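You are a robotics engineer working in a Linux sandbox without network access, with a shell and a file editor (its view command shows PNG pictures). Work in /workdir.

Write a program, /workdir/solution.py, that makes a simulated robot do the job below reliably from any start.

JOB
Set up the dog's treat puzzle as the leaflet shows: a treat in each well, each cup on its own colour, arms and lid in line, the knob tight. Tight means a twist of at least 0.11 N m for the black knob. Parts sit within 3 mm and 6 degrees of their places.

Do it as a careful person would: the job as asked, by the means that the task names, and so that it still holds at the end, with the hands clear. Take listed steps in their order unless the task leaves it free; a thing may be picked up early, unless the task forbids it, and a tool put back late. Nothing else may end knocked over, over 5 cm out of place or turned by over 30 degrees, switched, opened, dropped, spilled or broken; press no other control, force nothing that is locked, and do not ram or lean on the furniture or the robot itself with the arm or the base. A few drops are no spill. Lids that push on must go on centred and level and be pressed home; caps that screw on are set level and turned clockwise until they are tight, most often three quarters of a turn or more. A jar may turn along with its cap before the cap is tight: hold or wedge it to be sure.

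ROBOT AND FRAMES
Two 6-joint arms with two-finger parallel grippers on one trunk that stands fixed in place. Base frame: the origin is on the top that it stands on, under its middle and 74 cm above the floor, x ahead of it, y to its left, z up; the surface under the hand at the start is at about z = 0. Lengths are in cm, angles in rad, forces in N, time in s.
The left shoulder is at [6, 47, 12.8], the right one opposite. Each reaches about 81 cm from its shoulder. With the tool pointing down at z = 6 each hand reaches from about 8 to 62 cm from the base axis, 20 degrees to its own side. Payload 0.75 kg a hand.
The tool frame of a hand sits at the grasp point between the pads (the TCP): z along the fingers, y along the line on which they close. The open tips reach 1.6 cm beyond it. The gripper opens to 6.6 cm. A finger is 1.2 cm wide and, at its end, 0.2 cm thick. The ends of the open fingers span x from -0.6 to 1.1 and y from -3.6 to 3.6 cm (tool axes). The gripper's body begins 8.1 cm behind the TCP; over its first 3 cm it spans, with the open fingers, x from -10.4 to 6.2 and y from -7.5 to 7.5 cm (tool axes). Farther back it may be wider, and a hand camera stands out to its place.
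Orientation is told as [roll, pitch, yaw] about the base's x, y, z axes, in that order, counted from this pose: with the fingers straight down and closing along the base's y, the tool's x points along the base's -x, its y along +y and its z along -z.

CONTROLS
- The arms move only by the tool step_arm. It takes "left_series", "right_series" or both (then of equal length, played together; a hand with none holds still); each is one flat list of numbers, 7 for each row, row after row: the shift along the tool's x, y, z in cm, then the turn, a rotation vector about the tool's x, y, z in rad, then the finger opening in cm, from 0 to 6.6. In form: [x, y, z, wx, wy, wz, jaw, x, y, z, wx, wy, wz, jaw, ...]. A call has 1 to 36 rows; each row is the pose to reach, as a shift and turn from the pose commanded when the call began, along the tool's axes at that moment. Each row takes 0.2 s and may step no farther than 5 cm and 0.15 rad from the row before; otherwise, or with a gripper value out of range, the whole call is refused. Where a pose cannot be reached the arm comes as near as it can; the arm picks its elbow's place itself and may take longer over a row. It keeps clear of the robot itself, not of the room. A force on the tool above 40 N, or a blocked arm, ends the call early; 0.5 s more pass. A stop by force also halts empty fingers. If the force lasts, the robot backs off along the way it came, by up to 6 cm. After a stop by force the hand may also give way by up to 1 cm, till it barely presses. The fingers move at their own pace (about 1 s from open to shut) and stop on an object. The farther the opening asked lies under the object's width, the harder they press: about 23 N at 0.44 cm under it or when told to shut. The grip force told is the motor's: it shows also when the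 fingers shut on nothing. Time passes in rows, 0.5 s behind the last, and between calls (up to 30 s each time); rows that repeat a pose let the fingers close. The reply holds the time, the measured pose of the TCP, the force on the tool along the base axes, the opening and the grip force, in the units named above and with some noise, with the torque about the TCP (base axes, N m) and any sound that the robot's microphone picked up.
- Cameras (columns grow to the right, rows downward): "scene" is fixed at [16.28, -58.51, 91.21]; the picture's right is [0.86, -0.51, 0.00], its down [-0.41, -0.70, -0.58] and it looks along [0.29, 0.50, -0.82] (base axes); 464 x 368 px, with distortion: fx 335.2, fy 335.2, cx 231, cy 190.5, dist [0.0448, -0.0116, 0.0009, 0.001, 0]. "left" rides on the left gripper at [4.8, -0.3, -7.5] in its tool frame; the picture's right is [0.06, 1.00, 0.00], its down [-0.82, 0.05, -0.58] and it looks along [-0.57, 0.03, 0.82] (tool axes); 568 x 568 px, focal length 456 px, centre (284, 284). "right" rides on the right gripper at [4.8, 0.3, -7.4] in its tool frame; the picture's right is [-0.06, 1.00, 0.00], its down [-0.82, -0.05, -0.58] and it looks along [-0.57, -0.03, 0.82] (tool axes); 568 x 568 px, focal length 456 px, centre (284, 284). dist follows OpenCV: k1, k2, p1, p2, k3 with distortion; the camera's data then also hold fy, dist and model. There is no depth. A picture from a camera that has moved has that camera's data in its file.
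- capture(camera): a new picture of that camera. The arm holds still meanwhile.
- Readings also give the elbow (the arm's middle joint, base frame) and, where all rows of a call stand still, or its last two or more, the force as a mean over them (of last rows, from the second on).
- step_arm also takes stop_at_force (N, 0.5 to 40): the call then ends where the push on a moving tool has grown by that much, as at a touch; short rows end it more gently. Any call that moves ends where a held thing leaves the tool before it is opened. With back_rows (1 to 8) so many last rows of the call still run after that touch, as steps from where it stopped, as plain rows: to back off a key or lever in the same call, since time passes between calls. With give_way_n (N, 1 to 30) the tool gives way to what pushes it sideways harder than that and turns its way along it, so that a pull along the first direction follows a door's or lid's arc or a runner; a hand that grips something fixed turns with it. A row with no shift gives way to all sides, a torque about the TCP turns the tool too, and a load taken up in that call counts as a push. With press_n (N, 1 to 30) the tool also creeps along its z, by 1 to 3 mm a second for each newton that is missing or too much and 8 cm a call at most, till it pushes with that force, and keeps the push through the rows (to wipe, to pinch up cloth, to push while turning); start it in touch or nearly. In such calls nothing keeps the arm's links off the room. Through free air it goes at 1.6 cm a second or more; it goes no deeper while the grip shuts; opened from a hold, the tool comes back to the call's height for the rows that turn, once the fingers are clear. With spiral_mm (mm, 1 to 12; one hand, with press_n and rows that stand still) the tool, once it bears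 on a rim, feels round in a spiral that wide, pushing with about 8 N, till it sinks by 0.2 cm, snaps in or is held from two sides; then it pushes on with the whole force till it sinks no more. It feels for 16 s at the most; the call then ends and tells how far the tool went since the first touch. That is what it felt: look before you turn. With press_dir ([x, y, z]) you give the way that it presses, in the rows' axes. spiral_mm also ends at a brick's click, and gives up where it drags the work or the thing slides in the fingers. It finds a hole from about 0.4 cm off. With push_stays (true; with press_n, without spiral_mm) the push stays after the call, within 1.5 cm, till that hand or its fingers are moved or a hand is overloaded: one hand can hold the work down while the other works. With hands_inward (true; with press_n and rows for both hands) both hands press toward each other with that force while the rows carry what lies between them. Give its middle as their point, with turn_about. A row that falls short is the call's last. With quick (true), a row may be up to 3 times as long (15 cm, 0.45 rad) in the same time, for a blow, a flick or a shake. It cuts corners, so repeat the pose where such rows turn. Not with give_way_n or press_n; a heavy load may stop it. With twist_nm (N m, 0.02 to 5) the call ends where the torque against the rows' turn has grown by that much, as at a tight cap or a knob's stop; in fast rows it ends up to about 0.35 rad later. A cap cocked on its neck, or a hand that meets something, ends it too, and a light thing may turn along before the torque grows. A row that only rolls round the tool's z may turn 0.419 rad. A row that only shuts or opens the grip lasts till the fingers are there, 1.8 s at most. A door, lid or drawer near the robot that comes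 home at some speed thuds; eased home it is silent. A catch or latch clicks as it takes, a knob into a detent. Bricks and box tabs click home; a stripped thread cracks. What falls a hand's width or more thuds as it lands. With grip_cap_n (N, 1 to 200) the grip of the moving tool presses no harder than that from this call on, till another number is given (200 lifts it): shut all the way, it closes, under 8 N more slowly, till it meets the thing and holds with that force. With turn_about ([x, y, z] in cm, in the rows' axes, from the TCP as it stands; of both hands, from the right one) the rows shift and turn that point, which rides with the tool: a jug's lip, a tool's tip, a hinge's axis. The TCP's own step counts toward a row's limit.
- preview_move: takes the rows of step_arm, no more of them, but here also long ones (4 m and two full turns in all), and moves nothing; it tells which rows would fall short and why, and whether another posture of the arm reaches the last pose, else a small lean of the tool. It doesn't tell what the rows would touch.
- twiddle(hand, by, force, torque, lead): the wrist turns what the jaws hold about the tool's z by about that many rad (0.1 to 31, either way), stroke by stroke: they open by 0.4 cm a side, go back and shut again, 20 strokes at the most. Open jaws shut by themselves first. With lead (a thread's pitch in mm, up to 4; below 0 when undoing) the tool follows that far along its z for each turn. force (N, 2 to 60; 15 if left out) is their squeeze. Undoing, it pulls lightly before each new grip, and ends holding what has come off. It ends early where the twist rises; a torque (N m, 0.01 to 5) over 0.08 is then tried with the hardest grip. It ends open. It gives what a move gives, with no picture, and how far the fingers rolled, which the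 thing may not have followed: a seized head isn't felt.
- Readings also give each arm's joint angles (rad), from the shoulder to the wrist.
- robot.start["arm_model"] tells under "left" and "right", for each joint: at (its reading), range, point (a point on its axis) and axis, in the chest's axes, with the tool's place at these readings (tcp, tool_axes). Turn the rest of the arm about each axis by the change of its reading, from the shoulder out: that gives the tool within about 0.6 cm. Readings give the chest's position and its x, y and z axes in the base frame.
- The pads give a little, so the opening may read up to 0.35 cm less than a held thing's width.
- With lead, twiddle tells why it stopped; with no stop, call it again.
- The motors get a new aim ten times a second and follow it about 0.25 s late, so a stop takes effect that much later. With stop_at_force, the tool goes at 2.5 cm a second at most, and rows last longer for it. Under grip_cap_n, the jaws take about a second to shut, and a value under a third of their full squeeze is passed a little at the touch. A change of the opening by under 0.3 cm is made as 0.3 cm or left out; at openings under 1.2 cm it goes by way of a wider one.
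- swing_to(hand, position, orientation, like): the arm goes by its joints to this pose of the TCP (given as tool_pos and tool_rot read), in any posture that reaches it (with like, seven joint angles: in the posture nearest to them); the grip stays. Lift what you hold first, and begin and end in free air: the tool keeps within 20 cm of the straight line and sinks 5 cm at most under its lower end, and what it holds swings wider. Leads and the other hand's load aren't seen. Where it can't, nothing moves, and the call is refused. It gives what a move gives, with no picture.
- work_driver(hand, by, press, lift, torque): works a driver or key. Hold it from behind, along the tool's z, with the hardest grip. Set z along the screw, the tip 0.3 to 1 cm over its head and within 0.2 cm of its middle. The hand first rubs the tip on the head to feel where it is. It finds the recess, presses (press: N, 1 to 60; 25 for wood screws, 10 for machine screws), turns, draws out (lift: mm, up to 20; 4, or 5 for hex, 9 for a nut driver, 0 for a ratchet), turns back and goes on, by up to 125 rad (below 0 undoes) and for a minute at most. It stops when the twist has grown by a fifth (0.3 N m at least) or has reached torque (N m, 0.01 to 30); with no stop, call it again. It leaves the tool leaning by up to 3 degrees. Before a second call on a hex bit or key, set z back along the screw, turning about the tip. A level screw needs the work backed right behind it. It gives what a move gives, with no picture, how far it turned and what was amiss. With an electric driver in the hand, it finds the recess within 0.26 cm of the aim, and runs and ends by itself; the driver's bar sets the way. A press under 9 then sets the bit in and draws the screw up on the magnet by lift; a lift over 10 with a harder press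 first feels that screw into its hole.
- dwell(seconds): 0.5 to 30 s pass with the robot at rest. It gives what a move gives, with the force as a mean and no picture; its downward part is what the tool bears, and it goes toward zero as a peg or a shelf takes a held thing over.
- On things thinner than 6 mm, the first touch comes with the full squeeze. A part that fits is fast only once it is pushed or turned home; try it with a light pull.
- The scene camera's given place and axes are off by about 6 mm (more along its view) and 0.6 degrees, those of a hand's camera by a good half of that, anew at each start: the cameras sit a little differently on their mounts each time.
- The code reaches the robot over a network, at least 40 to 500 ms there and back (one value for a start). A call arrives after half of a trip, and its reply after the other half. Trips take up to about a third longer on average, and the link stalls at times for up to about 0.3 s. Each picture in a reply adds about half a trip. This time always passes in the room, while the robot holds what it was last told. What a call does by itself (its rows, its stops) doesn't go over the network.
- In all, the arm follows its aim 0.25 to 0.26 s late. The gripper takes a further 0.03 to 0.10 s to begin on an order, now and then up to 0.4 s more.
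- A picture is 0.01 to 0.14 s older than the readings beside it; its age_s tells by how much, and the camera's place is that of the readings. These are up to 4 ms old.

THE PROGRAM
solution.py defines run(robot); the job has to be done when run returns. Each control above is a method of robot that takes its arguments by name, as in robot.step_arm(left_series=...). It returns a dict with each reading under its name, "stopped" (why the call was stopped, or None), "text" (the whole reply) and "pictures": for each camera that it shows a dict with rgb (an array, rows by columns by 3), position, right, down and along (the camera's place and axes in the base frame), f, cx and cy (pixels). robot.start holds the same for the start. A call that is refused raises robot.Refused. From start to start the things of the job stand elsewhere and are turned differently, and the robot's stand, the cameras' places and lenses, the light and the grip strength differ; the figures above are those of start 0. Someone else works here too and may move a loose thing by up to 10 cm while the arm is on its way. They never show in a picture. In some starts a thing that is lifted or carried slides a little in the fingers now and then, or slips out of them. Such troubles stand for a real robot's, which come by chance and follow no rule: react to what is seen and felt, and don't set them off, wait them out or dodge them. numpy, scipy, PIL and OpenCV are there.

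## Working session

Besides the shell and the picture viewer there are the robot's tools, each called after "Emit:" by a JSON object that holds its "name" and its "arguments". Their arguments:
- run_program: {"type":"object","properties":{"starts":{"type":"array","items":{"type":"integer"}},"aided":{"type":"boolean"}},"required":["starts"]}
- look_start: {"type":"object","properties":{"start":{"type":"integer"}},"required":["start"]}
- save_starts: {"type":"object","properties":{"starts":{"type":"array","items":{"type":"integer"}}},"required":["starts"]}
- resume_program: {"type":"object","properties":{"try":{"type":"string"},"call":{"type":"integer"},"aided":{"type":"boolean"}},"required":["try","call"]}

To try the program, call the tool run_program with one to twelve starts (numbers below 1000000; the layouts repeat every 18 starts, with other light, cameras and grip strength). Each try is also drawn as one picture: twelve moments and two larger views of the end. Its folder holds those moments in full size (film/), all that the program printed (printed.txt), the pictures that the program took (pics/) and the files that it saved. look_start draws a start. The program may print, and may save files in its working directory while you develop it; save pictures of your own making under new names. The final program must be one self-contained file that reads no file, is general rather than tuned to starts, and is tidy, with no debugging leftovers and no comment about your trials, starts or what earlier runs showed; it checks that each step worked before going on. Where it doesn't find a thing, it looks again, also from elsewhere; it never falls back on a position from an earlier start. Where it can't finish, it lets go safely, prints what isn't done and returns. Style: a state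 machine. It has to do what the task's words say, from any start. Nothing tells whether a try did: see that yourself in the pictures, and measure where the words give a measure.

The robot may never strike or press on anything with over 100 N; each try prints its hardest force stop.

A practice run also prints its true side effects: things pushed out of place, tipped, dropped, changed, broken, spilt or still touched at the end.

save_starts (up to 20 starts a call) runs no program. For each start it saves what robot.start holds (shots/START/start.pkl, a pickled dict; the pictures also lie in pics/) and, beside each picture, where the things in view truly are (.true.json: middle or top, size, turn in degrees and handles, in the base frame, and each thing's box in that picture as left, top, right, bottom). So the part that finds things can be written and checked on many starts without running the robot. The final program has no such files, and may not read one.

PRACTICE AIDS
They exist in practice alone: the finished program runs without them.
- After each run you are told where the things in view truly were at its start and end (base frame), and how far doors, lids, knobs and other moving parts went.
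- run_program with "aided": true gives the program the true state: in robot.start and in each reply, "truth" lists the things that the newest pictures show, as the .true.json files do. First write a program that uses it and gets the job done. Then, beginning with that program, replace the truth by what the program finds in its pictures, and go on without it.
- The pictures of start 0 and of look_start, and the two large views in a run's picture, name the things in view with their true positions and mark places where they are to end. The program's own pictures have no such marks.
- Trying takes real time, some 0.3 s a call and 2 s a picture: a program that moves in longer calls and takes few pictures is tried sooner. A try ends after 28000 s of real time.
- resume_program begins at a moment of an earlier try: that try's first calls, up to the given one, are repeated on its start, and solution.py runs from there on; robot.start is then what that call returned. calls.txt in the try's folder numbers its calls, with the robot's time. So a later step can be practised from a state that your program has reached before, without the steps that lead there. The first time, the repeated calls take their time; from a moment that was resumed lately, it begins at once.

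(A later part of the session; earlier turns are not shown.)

```bash
cd /workdir && sed -n '/^ 107/,$p' runs/045_start180/log.txt | cut -c1-330 | head -120; cat dev/vw.py; ls runs/045_start180/pics | head -60
```

```text
 107   load seen 0.65 match 0.87 d [-0.08 -0.02  0.1 ] [ 0. -0. -0.] at [ 1.34 -0.02  2.3 ] open 3.19
 107 CARRY  
 111   load seen 0.67 match 0.88 d [0.14 0.01 0.23] [-0. -0.  0.] at [ 1.48 -0.    2.53] open 3.19
 111 LOWER  right yaw 5.08 tilt 0.70 along 0.0 cost 0.13 spot [ 26. -63.   0.]
 112     nudge z 2.30 miss [-0.08  0.05  0.26] ang 0.5 
 113   load seen 0.67 match 0.85 d [-0.02  0.    0.03] [ 0. -0.  0.] at [ 1.46 -0.    2.56] open 3.19
 114     nudge z 1.45 miss [-0.09 -0.05  0.01] ang 0.4 
 114   settle n=1 [-0.09 -0.05  0.01] bias [-11. -12.  -2.  -5.   4.  -6.]
 114 INSERT  
 115     nudge z -0.10 miss [-0.03 -0.09  0.05] ang 0.6 T
 115 RELEASE  
 116   jaw (4.7,) 4.71 calls 1 tips 0.85
 117 NEXT_STEP  
 117 LOCATE spacer on the post 
 117 PLAN  
 117 APPROACH  right yaw 1.48 tilt 0.24 along 0.0 cost 1.94 spot None
 121   refit spacer seen 1.00 match 0.13 tw [ 0.09 -0.13  0.03] [ 0. -0.  0.]
 121 PRINT the spacer isn't where it was
 121 RECOVER  
 123 NEXT_STEP  
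 123 LOCATE spacer on the post 
 125   board right OK seen 0.00 match 0.00 tw [0. 0. 0.] [0. 0. 0.] slack 1000.000 [39.48 -3.34] -89.5
 127   board right OK seen 0.49 match 0.94 tw [ 0.29  0.13 -0.14] [ 0.5 -0.3  0.1] slack 0.060 [39.57 -3.34] -89.4
 130   board right OK seen 0.00 match 0.00 tw [0. 0. 0.] [0. 0. 0.] slack 1000.000 [39.57 -3.34] -89.4
 132   board right OK seen 0.00 match 1.00 tw [ 0.01 -0.    0.  ] [-0. -0. -0.] slack 1000.000 [39.57 -3.34] -89.4
 134   board right OK seen 0.00 match 0.00 tw [0. 0. 0.] [0. 0. 0.] slack 1000.000 [39.57 -3.34] -89.4
 136   board right OK seen 0.00 match 0.00 tw [0. 0. 0.] [0. 0. 0.] slack 1000.000 [39.57 -3.34] -89.4
 138   board right OK seen 0.30 match 1.00 tw [ 0.02  0.49 -0.06] [-0.3  0.1 -0.6] slack 0.101 [39.61 -3.32] -89.5
 140   board right OK seen 0.74 match 1.00 tw [ 0.   -0.13 -0.11] [ 0.  -0.1  0.2] slack 0.032 [39.6  -3.35] -89.4
 142   board right OK seen 0.25 match 1.00 tw [ 0.01  0.25 -0.05] [-0.4 -0.3  0.1] slack 0.289 [39.6  -3.34] -89.3
 144   board right OK seen 0.00 match 0.00 tw [0. 0. 0.] [0. 0. 0.] slack 1000.000 [39.6  -3.34] -89.3
 146   board right OK seen 0.00 match 0.00 tw [0. 0. 0.] [0. 0. 0.] slack 1000.000 [39.6  -3.34] -89.3
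 148   board right OK seen 0.57 match 1.00 tw [ 0.03 -0.04  0.01] [0.1 0.1 0. ] slack 0.019 [39.59 -3.36] -89.3
 150   board right OK seen 0.00 match 0.00 tw [0. 0. 0.] [0. 0. 0.] slack 1000.000 [39.59 -3.36] -89.3
 152   board right OK seen 0.00 match 0.00 tw [0. 0. 0.] [0. 0. 0.] slack 1000.000 [39.59 -3.36] -89.3
 154   board right OK seen 0.00 match 0.00 tw [0. 0. 0.] [0. 0. 0.] slack 1000.000 [39.59 -3.36] -89.3
 156   board right OK seen 0.18 match 1.00 tw [ 0.05  0.08 -0.15] [-0.1  0.1  0. ] slack 151.061 [39.58 -3.36] -89.3
 158   board right OK seen 0.18 match 1.00 tw [ 0.04  0.01 -0.07] [-0.   0.1 -0.1] slack 218.961 [39.58 -3.37] -89.3
 160   board right OK seen 0.47 match 1.00 tw [-0.02  0.06  0.02] [-0.2 -0.  -0.1] slack 0.014 [39.58 -3.35] -89.4
 162   board right OK seen 0.64 match 1.00 tw [ 0.06 -0.07 -0.03] [0.1 0.  0.1] slack 0.011 [39.59 -3.37] -89.3
 164   board right OK seen 0.72 match 1.00 tw [ 0.07 -0.1  -0.06] [0.2 0.1 0.2] slack 0.013 [39.61 -3.39] -89.2
 167   board left OK seen 0.00 match 0.00 tw [0. 0. 0.] [0. 0. 0.] slack 1000.000 [39.61 -3.39] -89.2
 169   board left OK seen 0.00 match 0.00 tw [0. 0. 0.] [0. 0. 0.] slack 1000.000 [39.61 -3.39] -89.2
 169   adopt [('spacer', [24.6, 37.4, 0.2], 'yaw 78 lean 0')]
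 171   board left OK seen 0.22 match 1.00 tw [ 0.08 -0.26 -0.15] [0.4 0.3 0.2] slack 0.287 [39.58 -3.33] -89.2
 171   adopt [('spacer', [24.7, 37.2, 0.2], 'yaw 157 lean 0')]
 173   board left OK seen 0.55 match 0.92 tw [ 0.1  -0.07 -0.33] [-0.4 -0.   0.2] slack 0.051 [39.66 -3.41] -89.1
 173   adopt [('spacer', [24.8, 37.0, 0.3], 'yaw 18 lean 0')]
 175   board left OK seen 0.16 match 1.00 tw [0.1  0.44 0.14] [-0.6 -0.  -0.6] slack 0.101 [39.62 -3.4 ] -89.2
 175   adopt [('spacer', [24.8, 36.8, 0.2], 'yaw 16 lean 0')]
 177   board left OK seen 0.00 match 0.00 tw [0. 0. 0.] [0. 0. 0.] slack 1000.000 [39.62 -3.4 ] -89.2
 179   board left OK seen 0.00 match 0.00 tw [0. 0. 0.] [0. 0. 0.] slack 1000.000 [39.62 -3.4 ] -89.2
 181   board left OK seen 0.00 match 0.00 tw [0. 0. 0.] [0. 0. 0.] slack 1000.000 [39.62 -3.4 ] -89.2
 183   board left OK seen 0.00 match 0.00 tw [0. 0. 0.] [0. 0. 0.] slack 1000.000 [39.62 -3.4 ] -89.2
 183   adopt [('spacer', [24.5, 37.4, 0.2], 'yaw 112 lean 0')]
 185   board left OK seen 0.04 match 1.00 tw [-0.02 -0.04 -0.  ] [-0.   0.  -0.2] slack 1000.000 [39.59 -3.43] -89.1
 185   adopt [('spacer', [24.6, 36.9, 0.2], 'yaw 32 lean 0')]
 185 PRINT no spacer can be found
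 185 START_AFRESH  
 186 SURVEY  
 196   camera left True [0.87 0.99 1.14] [0.02 0.08 0.04] [-0.08 -0.01 -0.56]
 196   board left OK seen 0.00 match 0.00 tw [0. 0. 0.] [0. 0. 0.] slack 1000.000 [39.59 -3.43] -89.1
 196   board left OK seen 0.00 match 0.00 tw [0. 0. 0.] [0. 0. 0.] slack 1000.000 [39.59 -3.43] -89.1
 196   board left OK seen 0.25 match 0.99 tw [ 0.22 -0.41 -0.2 ] [0.5 0.3 0.2] slack 0.323 [39.58 -3.37] -89.1
 196   board left OK seen 0.72 match 0.79 tw [ 0.18 -0.24 -0.1 ] [ 0.3 -0.  -0. ] slack 0.059 [39.68 -3.49] -89.2
 196   board left OK seen 0.41 match 0.73 tw [ 1.5   1.08 -0.72] [-3.3  3.1  0.2] slack 0.080 [39.68 -3.49] -89.2
 207   camera right True [0.91 1.   1.09] [ 0.21 -0.11  0.44] [ 0.15 -0.22  0.08]
 207   board right OK seen 0.00 match 0.00 tw [0. 0. 0.] [0. 0. 0.] slack 1000.000 [39.68 -3.49] -89.2
 207   board right OK seen 0.00 match 0.00 tw [0. 0. 0.] [0. 0. 0.] slack 1000.000 [39.68 -3.49] -89.2
 207   board right OK seen 0.34 match 1.00 tw [-0.26  0.43 -0.01] [-0.1 -0.  -0.4] slack 0.084 [39.61 -3.4 ] -89.3
 207   board right OK seen 0.84 match 1.00 tw [-0.05  0.03 -0.1 ] [ 0.  -0.1 -0. ] slack 0.035 [39.61 -3.37] -89.4
 207   board right OK seen 0.42 match 1.00 tw [-0.14  0.25 -0.03] [-0.3 -0.3 -0. ] slack 0.145 [39.6  -3.38] -89.3
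 207 CALIBRATE  
 209   board right OK seen 0.46 match 1.00 tw [-0.04  0.07  0.08] [-0.1 -0.2 -0.1] slack 0.014 [39.6  -3.34] -89.3
 211   board right OK seen 0.65 match 1.00 tw [-0.02 -0.08 -0.02] [0.1 0.1 0.2] slack 0.011 [39.56 -3.37] -89.2
 213   board right OK seen 0.71 match 1.00 tw [ 0.12 -0.03  0.02] [-0.1  0.1  0. ] slack 0.012 [39.61 -3.4 ] -89.2
 216   board left OK seen 0.00 match 0.00 tw [0. 0. 0.] [0. 0. 0.] slack 1000.000 [39.61 -3.4 ] -89.2
 218   board left OK seen 0.00 match 0.00 tw [0. 0. 0.] [0. 0. 0.] slack 1000.000 [39.61 -3.4 ] -89.2
 220   board left OK seen 0.21 match 1.00 tw [ 0.1  -0.23 -0.14] [0.4 0.3 0.1] slack 0.317 [39.57 -3.34] -89.1
 222   board left OK seen 0.56 match 0.95 tw [ 0.09 -0.01 -0.21] [-0.3 -0.   0.1] slack 0.048 [39.63 -3.38] -89.1
 222 PRINT the left hand has seen too little of the board
 222 RECOVER  
 222 SURVEY  
 233   camera left True [0.87 0.99 1.14] [0.02 0.08 0.03] [-0.08 -0.02 -0.56]
 233   board left OK seen 0.00 match 0.00 tw [0. 0. 0.] [0. 0. 0.] slack 1000.000 [39.63 -3.38] -89.1
 233   board left OK seen 0.00 match 0.00 tw [0. 0. 0.] [0. 0. 0.] slack 1000.000 [39.63 -3.38] -89.1
 233   board left OK seen 0.25 match 1.00 tw [ 0.19 -0.25 -0.11] [0.4 0.2 0.1] slack 0.301 [39.63 -3.34] -89.0
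 233   board left OK seen 0.70 match 0.99 tw [0.27 0.02 0.1 ] [ 0.1  0.3 -0.3] slack 0.050 [39.65 -3.36] -89.2
 233   board left OK seen 0.43 match 0.83 tw [ 0.13  0.02 -0.1 ] [-0.3 -0.1 -0.3] slack 0.071 [39.65 -3.42] -89.3
 244   camera right True [0.91 1.   1.09] [ 0.21 -0.11  0.44] [ 0.18 -0.22  0.07]
 244   board right OK seen 0.00 match 0.00 tw [0. 0. 0.] [0. 0. 0.] slack 1000.000 [39.65 -3.42] -89.3
 244   board right OK seen 0.00 match 0.00 tw [0. 0. 0.] [0. 0. 0.] slack 1000.000 [39.65 -3.42] -89.3
 244   board right OK seen 0.34 match 1.00 tw [-0.11  0.22 -0.03] [-0.1 -0.1 -0.4] slack 0.082 [39.65 -3.4 ] -89.4
 244   board right OK seen 0.87 match 1.00 tw [-0.08 -0.01 -0.07] [ 0.1 -0.2  0.2] slack 0.033 [39.61 -3.38] -89.4
 244   board right OK seen 0.40 match 1.00 tw [-0.14  0.25 -0.02] [-0.4 -0.3  0. ] slack 0.147 [39.59 -3.39] -89.3
 244 CALIBRATE  
 246   board right OK seen 0.47 match 1.00 tw [-0.1   0.07 -0.  ] [-0.2 -0.  -0.1] slack 0.015 [39.54 -3.37] -89.3
 248   board right OK seen 0.64 match 0.99 tw [ 0.11 -0.09 -0.04] [0.2 0.1 0.2] slack 0.012 [39.57 -3.38] -89.3
 250   board right OK seen 0.70 match 0.91 tw [-0.04  0.03  0.01] [ 0.1 -0.3 -0. ] slack 0.015 [39.6  -3.35] -89.3
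 253   board left OK seen 0.00 match 0.00 tw [0. 0. 0.] [0. 0. 0.] slack 1000.000 [39.6  -3.35] -89.3
 255   board left OK seen 0.00 match 0.00 tw [0. 0. 0.] [0. 0. 0.] slack 1000.000 [39.6  -3.35] -89.3
 257   board left OK seen 0.21 match 0.98 tw [ 0.15 -0.41 -0.14] [0.5 0.3 0.2] slack 0.323 [39.57 -3.32] -89.3
 259   board left OK seen 0.55 match 0.97 tw [ 0.01 -0.04 -0.18] [-0.4  0.1  0.2] slack 0.048 [39.6  -3.36] -89.1
 259 PRINT the left hand has seen too little of the board
 259 RECOVER  
 259 SURVEY  
 270   camera left True [0.87 0.99 1.14] [0.03 0.08 0.03] [-0.07 -0.04 -0.56]
 270   board left OK seen 0.00 match 0.00 tw [0. 0. 0.] [0. 0. 0.] slack 1000.000 [39.6  -3.36] -89.1
 270   board left OK seen 0.00 match 0.00 tw [0. 0. 0.] [0. 0. 0.] slack 1000.000 [39.6  -3.36] -89.1
 270   board left OK seen 0.25 match 1.00 tw [ 0.32 -0.39 -0.14] [0.4 0.2 0.1] slack 0.305 [39.63 -3.35] -89.1
 270   board left OK seen 0.70 match 0.98 tw [ 0.26 -0.    0.13] [-0.2  0.1 -0.3] slack 0.050 [39.67 -3.4 ] -89.3
 270   board left OK seen 0.40 match 0.72 tw [1.35 1.9  1.18] [-2.2  3.6 -0.3] slack 0.077 [39.67 -3.4 ] -89.3
 281   camera right True [0.91 1.   1.09] [ 0.21 -0.11  0.44] [ 0.16 -0.23  0.07]
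 281   board right OK seen 0.00 match 0.00 tw [0. 0. 0.] [0. 0. 0.] slack 1000.000 [39.67 -3.4 ] -89.3
 281   board right OK seen 0.00 match 0.00 tw [0. 0. 0.] [0. 0. 0.] slack 1000.000 [39.67 -3.4 ] -89.3
 281   board right OK seen 0.34 match 1.00 tw [-0.22  0.26 -0.02] [-0.1 -0.1 -0.3] slack 0.081 [39.62 -3.35] -89.4
 281   board right OK seen 0.96 match 1.00 tw [-0.05 -0.06 -0.02] [-0.1 -0.1 -0. ] slack 0.032 [39.61 -3.39] -89.4
 281   board right OK seen 0.40 match 1.00 tw [-0.08  0.3  -0.06] [-0.3 -0.3  0. ] slack 0.153 [39.6  -3.38] -89.3
 281 CALIBRATE  
 283   board right OK seen 0.47 match 0.98 tw [-0.09  0.04  0.  ] [-0.1  0.   0. ] slack 0.015 [39.54 -3.37] -89.3
"""vw.py RUN call[:crop] ... -> dev/v.png with the fits drawn"""
import pickle,sys,glob,numpy as np,cv2
exec(''.join(open('/workdir/src/'+f).read() for f in ('a_head.py','b_parts.py','c_vision.py')))
np.set_printoptions(precision=2,suppress=True,linewidth=200)
ALL={**SHAPES,'board':BOARD,'sunk':SUNK_TREAT,**{n+'/'+str(i):s for n,l in TIPPED.items() for i,s in enumerate(l)}}
def load(run):
    D=pickle.load(open(f'/workdir/runs/{run}/log.pkl','rb')); R={}
    for r in D['V']: R[r['call']]=r
    pics=sorted(glob.glob(f'/workdir/runs/{run}/pics/*.png'),key=lambda p:int(p.split('/')[-1].split('_')[0])); pics=[p for p in pics if not p.split('/')[-1].startswith('000')]
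    calls=sorted(R)
    if len(pics)!=len(calls): print('pics',len(pics),'calls',len(calls))
    for c,p in zip(calls,pics): R[c]['file']=p
    return R
def mk(r):
    pic=dict(r['pic'],rgb=cv2.imread(r['file'])[...,::-1].copy())
    v=View(pic,r['gains'],r['reading'],r['tool'],r['camera']); v.hide_fingers(r['opening']); v.rgb=pic['rgb']; return v
def draw(v,fits,crop=None,size=380,label='',marks=True):
    x0,y0,w=crop or (0,0,568); k=size/w
    im=cv2.resize(np.ascontiguousarray(v.rgb[y0:y0+w,x0:x0+w,::-1]),(size,size),interpolation=cv2.INTER_CUBIC if k>1 else cv2.INTER_AREA)
    for name,pose,match,seen,cam in fits if marks else []:
        if name is None: continue
        v.camera=cam
        for pts,n,col,_ in model_edges(v,ALL[name],pose):
            for u in (v.project(pts)+.5-[x0,y0])*k: cv2.circle(im,(int(u[0]),int(u[1])),1,(0,255,0) if match>.6 else (255,0,255),-1)
    cv2.putText(im,label,(3,13),0,.45,(255,255,255),3); cv2.putText(im,label,(3,13),0,.45,(0,0,200),1); return im
def sheet(ims,n=4,out='/workdir/dev/v.png'):
    n=min(n,len(ims)); ims=ims+[ims[0]*0]*(-len(ims)%n)
    cv2.imwrite(out,np.vstack([np.hstack(ims[i:i+n]) for i in range(0,len(ims),n)]))
if __name__=='__main__':
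    R=load(sys.argv[1]); ims=[]
    if len(sys.argv)==2:
        for c,r in R.items(): print(c,r['hand'],r['tool'][0],[(f[0],round(f[2],2)) for f in r['fits']][-3:])
        sys.exit()
    for a in sys.argv[2:]:
        marks=not a.endswith('-'); a=a.rstrip('-')
        c,*crop=a.split(':'); r=R[int(c)]; crop=[int(x) for x in crop[0].split(',')] if crop else None
        ims.append(draw(mk(r),r['fits'],crop,label=c+' '+' '.join('%s %.2f'%((f[0] or '')[:5],f[2]) for f in r['fits'][-3:]),marks=marks))
    sheet(ims)
def diag(v,shape,pose,crop=None,size=500,label='',hidden=None):
    x0,y0,w=crop or (0,0,568); k=size/w
    im=cv2.resize(np.ascontiguousarray(v.rgb[y0:y0+w,x0:x0+w,::-1]),(size,size),interpolation=cv2.INTER_CUBIC if k>1 else cv2.INTER_AREA)
    for pts,n,col,_ in model_edges(v,shape,pose):
        uv=v.project(pts); off,seen,ok=edge_offsets(v,uv,n,col,3,True,hidden)
        for u,o,s,f in zip((uv+.5-[x0,y0])*k,off,seen,ok):
            if s: cv2.circle(im,(int(u[0]),int(u[1])),2,(255,0,255) if not f else (0,255,0) if abs(o)<1.3 else (0,255,255) if o>0 else (255,128,0),-1)
    cv2.putText(im,label,(3,13),0,.45,(0,0,200),1); return im
000_left.json
000_left.png
000_right.json
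000_right.png
000_scene.json
000_scene.png
007_left.json
007_left.png
009_left.json
009_left.png
012_left.json
012_left.png
014_left.json
014_left.png
017_left.json
017_left.png
021_right.json
021_right.png
023_right.json
023_right.png
026_right.json
026_right.png
028_right.json
028_right.png
031_right.json
031_right.png
033_right.json
033_right.png
036_right.json
036_right.png
040_right.json
040_right.png
043_right.json
043_right.png
045_right.json
045_right.png
050_left.json
050_left.png
052_left.json
052_left.png
057_left.json
057_left.png
060_left.json
060_left.png
062_left.json
062_left.png
067_left.json
067_left.png
069_left.json
069_left.png
072_left.json
072_left.png
074_left.json
074_left.png
077_left.json
077_left.png
081_right.json
081_right.png
083_right.json
083_right.png
```

```bash
cd /workdir && cat src/f_scene.py src/g_rig.py
```

```text
# ---------------------------------------------------------------- the scene

@dataclass(eq=False)
class Part:
    name: str
    pose: tuple         # in the base frame while loose, in the tool's while held, in the board's once placed
    shape: Shape


class Scene:
    """What is known of the table and of the things on it."""

    CELLS = np.stack(np.meshgrid(np.arange(8.0, 86.0), np.arange(-75.0, 76.0), [0.0], indexing="ij"), -1)[:, :, 0]
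    ROBOT = np.vstack([circle(radius, z, x, y, 24) for x, y, radius, top in
                       ((0, 0, 5, 40), (4, 47, 7, 14), (4, -47, 7, 14)) for z in range(2, top, 3)])

    def __init__(self, calibration):
        self.calibration = calibration
        self.loose, self.placed = [], {}
        self.bare, self.tray = np.zeros((2, *self.CELLS.shape[:2]), bool)
        self.walls = self.ROBOT

    @property
    def board(self):
        return self.calibration.board

    def on_board(self, but=None):
        return [(POST, self.board)] + [(part.shape, compose(self.board, part.pose))
                                       for part in self.placed.values() if part is not but]

    def lying(self, but=None):
        return [(part.shape, part.pose) for part in self.loose if part is not but]

    def obstacles(self, but=None):
        things = [(BOARD, self.board)] + self.on_board(but) + self.lying(but)
        return np.vstack([self.walls] + [apply(pose, shape.top) for shape, pose in things])

    @staticmethod
    def hidden(view, things, margin=3):
        mask = view.hidden.copy()
        for shape, pose in things:
            body = apply(pose, shape.hull)
            if ((body - view.camera[0]) @ view.camera[1][:, 2]).max() > 1.0:
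                view.cover(body, margin, mask)
        return mask

    def seat(self, step):
        x, y, z = step.seat
        if step.carrier in self.placed:
            carrier = self.placed[step.carrier].pose
            x, y = carrier[0][:2] + rz(wrap(heading(carrier[1]), np.pi))[:2, :2] @ [x, y]
        return compose(self.board, upright(x, y, z))

    def turns(self):
        """How the arms and the lid on the post are turned against the board, from the lowest up."""
        return {step: wrap(heading(part.pose[1]), np.pi)
                for step, part in self.placed.items() if not part.shape.is_round}

    def turn_layer(self, layer, yaw):
        """Notes the turn of an arm or the lid on the post; treats ride along."""
        turn = np.zeros(3), rz(wrap(yaw - heading(self.placed[layer].pose[1]), np.pi))
        for step, part in self.placed.items():
            if layer in (step, step.carrier):
                part.pose = compose(turn, part.pose)

    def clutter(self, view, shape, z, but=None):
        """Mask of what may hide a part that stands at a height, or be taken for it."""
        things = [(other, pose) for other, pose in self.on_board(but) if pose[0][2] + other.height > z + 0.5]
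        mask = self.hidden(view, things, 2)
        if shape.colour in SPOTS:
            view.cover(apply(self.board, circle(SPOT_RADIUS, BOARD_TOP, *SPOTS[shape.colour])), 2, mask)
        return mask

    def sight(self, view, name):
        """Fits of the loose parts of a kind that a picture shows on the table or in the tray."""
        hidden = self.hidden(view, [(BOARD, self.board)] + self.on_board(), 1)
        shape = SHAPES[name]
        for fit in find_parts(view, name, TRAY_TOP * (name == "treat"), hidden):
            table = share_around(view, "table", shape, fit.pose, hidden)
            if name == "treat":
                if share_around(view, "orange", shape, fit.pose, hidden) < 0.4:
                    yield fit
            elif table > 0.45:
                yield fit

    def sight_strays(self, view, name):
        """Fits of the loose parts of a kind, however they may have fallen on the table or on something flat."""
        layers = [(shape, pose) for shape, pose in self.on_board() if not shape.is_round]
        supports = [(BOARD, self.board)] + layers[-1:] + [
            (part.shape, upright(*part.pose[0][:2], 0.0, heading(part.pose[1])))
            for part in self.loose if part.name != name and not SHAPES[part.name].is_round]

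        def ground(point):
            return max([0.2] + [pose[0][2] + shape.height for shape, pose in supports
                                if part_gap(point[None] + 20 * UP, shape, pose) < 0.0])

        for z in {0.2} | {pose[0][2] + shape.height for shape, pose in supports}:
            hidden = self.clutter(view, SHAPES[name], z)
            for fit in find_parts(view, name, z, hidden, has_fallen=True):
                is_known = any(norm(there[0] - fit.pose[0]) < 2.2 for _, there in self.on_board())
                is_near = norm(fit.pose[0] - view.camera[0]) < 50
                is_glossy = fit.shape.is_tipped and fit.shape.holes         # the floor of a cup on its head
                is_distinct = standout(view, fit, hidden) > (0.35 if is_glossy else 0.6)
                if is_near and is_distinct and ground(fit.pose[0]) == z and not is_known:
                    yield fit
        if SHAPES[name].colour in SPOTS:
            yield from self.sight_perched(view, SHAPES[name])

    def sight_perched(self, view, cup):
        """Fits of a cup that has come down on its own colour, from which only the shading sets it off."""
        plain, (x, y) = replace(cup, colour=None), SPOTS[cup.colour]
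        hidden = self.clutter(view, plain, RING_TOP)
        for dx, dy in product(np.linspace(-3.5, 3.5, 11), repeat=2):
            guess = compose(self.board, upright(x + dx, y + dy, RING_TOP))
            if share_of(view, cup.colour, apply(guess, cup.top * [0.8, 0.8, 1.0]), hidden) > 0.9:
                fit = fit_resting(view, plain, guess, 0.5, hidden, may_lean=True)
                is_filled = share_within(view, cup.colour, cup, fit.pose, hidden) > 0.92
                if is_filled and fit.seen > 0.65 and fit.match > 0.8 and fit.pose[0][2] > BOARD_TOP - 0.1:
                    yield fit

    def sightings(self, view, names, strays=False):
        """The loose parts in a picture, each with how well it is seen."""
        return [(fit.match * fit.seen / norm(fit.pose[0] - view.camera[0]), Part(name, fit.pose, fit.shape))
                for name in names for fit in (self.sight_strays if strays else self.sight)(view, name)]

    def adopt(self, sightings):
        """Of several sightings of one part the best counts; False if there is none."""
        found = []
        for _, part in sorted(sightings, key=lambda sighting: -sighting[0]):
            same = [other for other in found if other.name == part.name
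                    and (part.name != "treat" or norm(other.pose[0] - part.pose[0]) < 2.2)]
            if not same and -2.0 < part.pose[0][0] < 76.0 and norm(self.walls - part.pose[0], axis=1).min() > 2.0:
                found.append(part)
        names = {part.name for part in found}
        self.loose = [part for part in self.loose if part.name not in names] + found
        return bool(found)

    def distance_to(self, points):
        gaps = self.CELLS[:, :, None, :2] - np.asarray(points)[:, :2]
        return norm(gaps, axis=-1).min(-1, initial=99.0)

    def is_in_tray(self, part):
        return self.distance_to([part.pose[0]])[self.tray].min(initial=99.0) < 1.0

    def map_table(self, views):
        """Notes where the table is bare, where the tray is, and what stands in the way."""
        treats = np.array([part.pose[0] for part in self.loose if part.name == "treat"]).reshape(-1, 3)
        is_among_others = (norm(treats[:, None] - treats, axis=-1) < 8.0).sum(1) > 2
        self.tray = self.tray | (self.distance_to(treats[is_among_others]) < 6.5)
        shown, bare, pale = np.zeros((3, *self.bare.shape))
        for view in views:
            uv, near = view.project(self.CELLS), norm(self.CELLS - view.camera[0], axis=-1) < 75
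            seen = near & view.shows(uv, self.hidden(view, [(BOARD, self.board)] + self.on_board() + self.lying()))
            shown += seen
            bare += seen * (sample(view.masks["table"], uv) > 0.5)
            pale += seen * (sample(view.masks["pale"] + view.masks["wood"], uv) > 0.5)
        self.bare = (bare > 0.5 * shown) & ~self.tray
        plain = ndimage.binary_opening(self.bare, np.ones((3, 3)))
        is_beyond_edge = (np.cumsum(plain, axis=1) == 0) | (np.cumsum(plain[:, ::-1], axis=1)[:, ::-1] == 0)
        shown[is_beyond_edge & (np.abs(self.CELLS[..., 1]) > 50)] = 0
        covered = (bare < 0.3 * shown) & ~self.tray
        covered &= ndimage.uniform_filter(1.0 * (covered & (pale > 0)), 5) > 0.3
        covered = ndimage.binary_closing(covered, np.ones((5, 5)))
        self.raise_walls(ndimage.binary_opening(covered, np.ones((4, 4))), shown == 0)

    def raise_walls(self, blocked, unseen):
        """What hides the table rises from its near side: leaning back if it is broad, else upright like the tin."""
        depth = np.zeros(blocked.shape)
        for i in range(1, len(depth)):
            depth[i] = np.where(blocked[i], depth[i - 1] + 1, depth[i - 1] * unseen[i])
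        taken = depth > 0
        is_broad = ndimage.binary_dilation(ndimage.binary_opening(taken, np.ones((1, 20))), np.ones((11, 1)))
        cells, height = self.CELLS[taken], np.clip(2.0 + 3.0 * depth, 14.0 * ~is_broad, 32.0)[taken]
        shell = ~ndimage.binary_erosion(taken)[taken]
        columns = [cells[shell & (height > z)] + z * UP for z in range(1, 32, 3)]
        self.walls = np.vstack([self.ROBOT, (cells + height[:, None] * UP)[height < 32]] + columns)

    def room(self, but):
        """For each cell, how far the bare table reaches round it."""
        free = self.bare.copy()
        for shape, pose in [(BOARD, self.board)] + self.lying(but):
            free &= self.distance_to(apply(pose, shape.top)) > 1.2
        return ndimage.distance_transform_edt(np.pad(free, 1))[1:-1, 1:-1]


# ---------------------------------------------------------------- planning

TILTS = (0.0, 0.12, 0.24, 0.36, 0.48, 0.6, 0.7, 0.8, -0.15, -0.3, -0.45, -0.6)
RIGHTING_TILTS = (-0.3, -0.45, -0.6)                # a tipped part is taken at one of these,
RIGHTED_TILT = 0.87                                 # and set down at this
TRAVEL_HEIGHT = 18.0
LOAD_HEIGHTS = (5.0, 8.0, 11.0, 14.5)               # of a carried part's underside


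@dataclass
class Stance:
    """How a hand holds a part, and at which heading; the cost is infinite where it can't."""
    hand: Hand
    tilt: float
    along: float
    yaw: float = 0.0
    cost: float = np.inf

    @property
    def awkwardness(self):
        """What the grip itself costs; the steepest tilts are a last resort."""
        return 2.5 * abs(self.tilt) + 30 * max(0.0, self.tilt - 0.6, -0.3 - self.tilt) + 0.25 * abs(self.along)


def grips(hands, shape):
    return [Stance(hand, tilt, along) for hand in hands for tilt in TILTS
            for along in (0.0, 4.5, -4.5) if abs(along) < shape.half_length]


def jaw_for(shape):
    return min(2 * shape.half_width + 1.3, FULL_OPENING)


def best_stance(grip, shape, pose, lift, obstacles, ruled_out):
    """The best heading at which a grip holds a part at a pose and can lift it clear."""
    hand, best = grip.hand, replace(grip, cost=np.inf)
    azimuth = hand.arm.azimuth(pose[0])
    yaws = azimuth + np.arange(24) * np.pi / 12 if shape.is_round else heading(pose[1]) + np.array([0.0, np.pi])
    obstacles = obstacles[norm((obstacles - pose[0])[:, :2], axis=1) < 26]
    for yaw in sorted(yaws, key=lambda yaw: abs(wrap(yaw - azimuth))):
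        cost = 0.25 * abs(wrap(yaw - azimuth))
        if cost > best.cost:
            break
        tool = grip_pose(shape, pose, yaw, grip.tilt, grip.along)
        margin = min(hand.margin(tool), hand.margin(raised(tool, lift)))
        if margin < 0.025 or hand.arm.crowds_foot(tool) or any(
                name == hand.name and norm(tool[0] - other[0]) < 2 and norm(rlog(tool[1].T @ other[1])) < 0.1
                for name, other in ruled_out):
            continue
        gap = gripper_gap(obstacles, tool, jaw_for(shape))
        cost += 6 * max(0.0, 0.2 - margin) + 0.5 * max(0.0, 2.2 - gap) ** 2
        if shape.is_tipped:
            is_backward = not shape.is_round and np.cos(yaw - heading(pose[1])) < 0.0
            cost += 3.0 + abs(grip.tilt) if grip.tilt not in RIGHTING_TILTS else 6.0 * is_backward + grip.tilt + 0.6
        if gap > 0.3 and cost < best.cost:
            best = replace(grip, yaw=yaw, cost=cost)
    return best


def best_move(picks, puts):
    """The cheapest pair of stances with the same grip: its cost and the first of the two."""
    moves = [(pick.cost + put.cost + pick.awkwardness, pick) for pick, put in zip(picks, puts)]
    return min(moves, key=lambda move: move[0])


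def least_cost(stances):
    return min(stance.cost + stance.awkwardness for stance in stances)


def easiest(stances):
    return [stance for stance in stances if least_cost([stance]) < least_cost(stances) + 3.0]


def stroke_of(grip, shape, pose, obstacles):
    """The headings from which and to which a grip can turn a part clockwise on the spot."""
    hand, azimuth = grip.hand, grip.hand.arm.azimuth(pose[0])
    obstacles = obstacles[norm((obstacles - pose[0])[:, :2], axis=1) < 26]

    def is_free(yaw):
        tool = grip_pose(shape, pose, yaw, grip.tilt, 0.0)
        return (min(hand.margin(tool), hand.margin(raised(tool, 3.0))) > 0.04 and not hand.arm.crowds_foot(tool)
                and gripper_gap(obstacles, tool, FULL_OPENING) > 1.0)

    return [[azimuth, *takewhile(is_free, azimuth + way * np.arange(0.0, 3.0, 0.1))][-1] for way in (1, -1)]


def clearance(hand, tool, obstacles):
    """Least distance from obstacles to a hand at a pose and to what it carries."""
    free, load = gripper_gap(obstacles, tool, hand.opening), hand.load
    return min(free, part_gap(obstacles, load.shape, compose(tool, load.pose))) if load else free


def route(hand, goal, obstacles):
    """A path to a pose that passes over the puzzle and, drawn in if need be, round tall things.

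    A load is carried no higher than it has to be.
    """
    arm, start = hand.arm, hand.tool
    if norm((goal[0] - start[0])[:2]) < 2.0 and norm(rlog(goal[1].T @ start[1])) < 0.15:
        return arm.path([start, goal])
    heights = np.subtract(LOAD_HEIGHTS, start[1][2] @ hand.load.pose[0]) if hand.load else [TRAVEL_HEIGHT]

    def ends_at(height):
        return [raised(pose, max(0.0, height - pose[0][2])) for pose in (start, goal)]

    wanted, best = min(2.2, *(clearance(hand, pose, obstacles) for pose in ends_at(heights[-1]))) - 0.2, None
    for height, radius in product(heights, (90, 48, 40, 30)):
        ends = ends_at(height)
        inner = [arm.from_polar(np.minimum(arm.to_polar(pose), [9, radius, 99, 9, 9, 9, 9])) for pose in ends]
        way = [ends[0], *inner, ends[1]]
        least = min(clearance(hand, pose, obstacles) for pose in ends[:1] + arm.path(way))
        if best is None or least > best[0] + 0.1 or least > wanted:
            best = least, way
        if least > wanted:
            break
    return arm.path([start, *best[1], goal])


def viewpoint(hand, point, distance, turn=0.0, tilt=0.0):
    """A pose from which the hand's camera has a point above its fingers."""
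    axes = attitude(hand.arm.azimuth(point) + turn, tilt)
    position = point - axes @ (hand.mount[0] + distance * np.array([-0.34, 0.0, 0.94]))
    return hand.arm.within_reach((position, axes), 1.5)


# ---------------------------------------------------------------- both hands at the table

class GiveUp(Exception):
    """The job can't be finished."""


class Rig:
    """Moves one hand at a time and keeps track of the board."""

    SURVEY = (0.45, 0.0, -0.45, -0.9, -1.35)        # azimuths, counted towards the arm's own side
    BOARD_VIEWS = ((30, 0.0, -0.1), (24, 0.9, 0.1), (33, -0.9, -0.15), (22, -0.4, 0.2), (27, 0.45, -0.25),
                   (36, 0.3, 0.0), (36, -0.3, -0.2), (28, 1.4, 0.0))    # distance, turn and tilt
    CLOSE_VIEWS = ((20, 0.0, -0.1), (20, 0.8, 0.0), (20, -0.8, 0.0), (26, 0.0, -0.3))
    BOARD_DOUBT = (0.5, 0.5, 0.3, 0.01, 0.01, 0.03)

    def __init__(self, robot):
        self.robot = robot
        self.calibration = Calibration()
        self.hands = [Hand(robot, i, name, self.calibration) for i, name in enumerate(("left", "right"))]
        self.scene = Scene(self.calibration)
        self.knows_board = False

    def obstacles(self):
        return self.scene.obstacles() if self.knows_board else self.scene.walls

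    def go(self, hand, pose):
        for other in self.hands:
            if other is not hand:
                self.park(other)
        hand.travel(route(hand, pose, self.obstacles()))

    def park(self, hand):
        pose = hand.arm.outlook(0.3 * hand.arm.side, 22, 30, -0.2)
        if norm(pose[0] - hand.tool[0]) > 5:
            hand.travel(route(hand, pose, self.obstacles()))

    def nearest_first(self, point):
        return sorted(self.hands, key=lambda hand: norm(hand.arm.shoulder - point))

    def looks(self, places):
        """Pictures from those of the places (hand, pose) that are safe to go to."""
        for hand, pose in places:
            if hand.margin(pose) > -0.03 and pose[0][2] > 14.5 and clearance(hand, pose, self.obstacles()) > 3:
                if not hand.load:
                    hand.jaw = FULL_OPENING
                self.go(hand, pose)
                yield hand, hand.look()

    def places_round(self, point, hands):
        return [(hand, viewpoint(hand, point, *view)) for hand in hands for view in self.BOARD_VIEWS]

    def places_close_to(self, point, hands):
        return [(hand, viewpoint(hand, point + 3.0 * UP, *view)) for hand in hands for view in self.CLOSE_VIEWS]

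    def places_beside_stack(self, first):
        """Poses from which a camera looks across the layers at their long sides."""
        middle, places = self.scene.board[0] + 5.0 * UP, []
        for hand in sorted(self.hands, key=lambda hand: hand is not first):
            turn = wrap(heading(self.scene.board[1]) + np.pi / 2 - hand.arm.azimuth(middle), np.pi)
            for distance, more, tilt in ((23, 0.0, 0.15), (24, -0.6, 0.2), (27, 0.3, 0.1)):
                places.append((hand, viewpoint(hand, middle, distance, turn + more * np.sign(turn), tilt)))
        return places + self.places_round(middle, self.nearest_first(middle))

    def places_along(self, pose):
        """Poses from which a camera looks at one end of a lying part."""
        middle, places = pose[0] + 2.0 * UP, []
        for hand in self.nearest_first(middle):
            turn = wrap(heading(pose[1]) - hand.arm.azimuth(middle), np.pi)
            places += [(hand, viewpoint(hand, middle, 25, turn + more, 0.35)) for more in (0.0, 0.5, -0.5, np.pi)]
        return places

    def places_anywhere(self, hands):
        return [(hand, hand.arm.outlook(azimuth * hand.arm.side, radius, z, tilt))
                for radius, z, tilt, shift in ((24, 28, -0.25, 0.0), (38, 28, -0.3, -0.22), (22, 26, -0.55, 0.2))
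                for hand in hands for azimuth in np.add(self.SURVEY, shift)]

    def see_board(self, hand, view, spots=None):
        """Fits the board in a picture and learns from it; None if the picture speaks against it.

        Where it is hidden or washed out by glare, the fit holds no information. With a
        list of spots, which it adds to, it also finds a board that lies elsewhere.
        """
        hidden, board, vague = self.scene.hidden(view, self.scene.on_board()), self.scene.board, None

        def attempts():
            if self.knows_board:
                yield board, self.BOARD_DOUBT, 4, 0.75
                yield board, self.BOARD_DOUBT, 14, 0.8
            if spots is not None:
                spots.extend(board_spots(view, hidden))
                for guess in list(guess_board(spots))[:4]:
                    yield guess, [3, 3, 1.5, 0.1, 0.1, 0.2], 28, 0.8

        for guess, spread, reach, least_match in attempts():
            fit = fit_shape(view, BOARD, guess, spread, reach, pivot=view.tool[0], hidden=hidden)
            if fit.match > (0.92 if vague else least_match) and fit.seen > (0.03 if guess is board else 0.3):
                if self.calibration.update(hand, view, fit, self.knows_board):
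                    self.knows_board = True
                    return fit
            if guess is board and (fit.seen < 0.06 or fit.match > 0.45 and reach == 4):
                vague = replace(fit, information=np.zeros((6, 6)))
                if fit.seen < 0.06:
                    break
        return vague

    def find_board(self, hands):
        spots = []
        places = self.places_round(self.scene.board[0], hands) * self.knows_board + self.places_anywhere(hands)
        for hand, view in self.looks(places):
            fit = self.see_board(hand, view, spots)
            if fit and fit.slack(10.0) < 0.05:
                return view
        raise GiveUp("the board can't be found")
```

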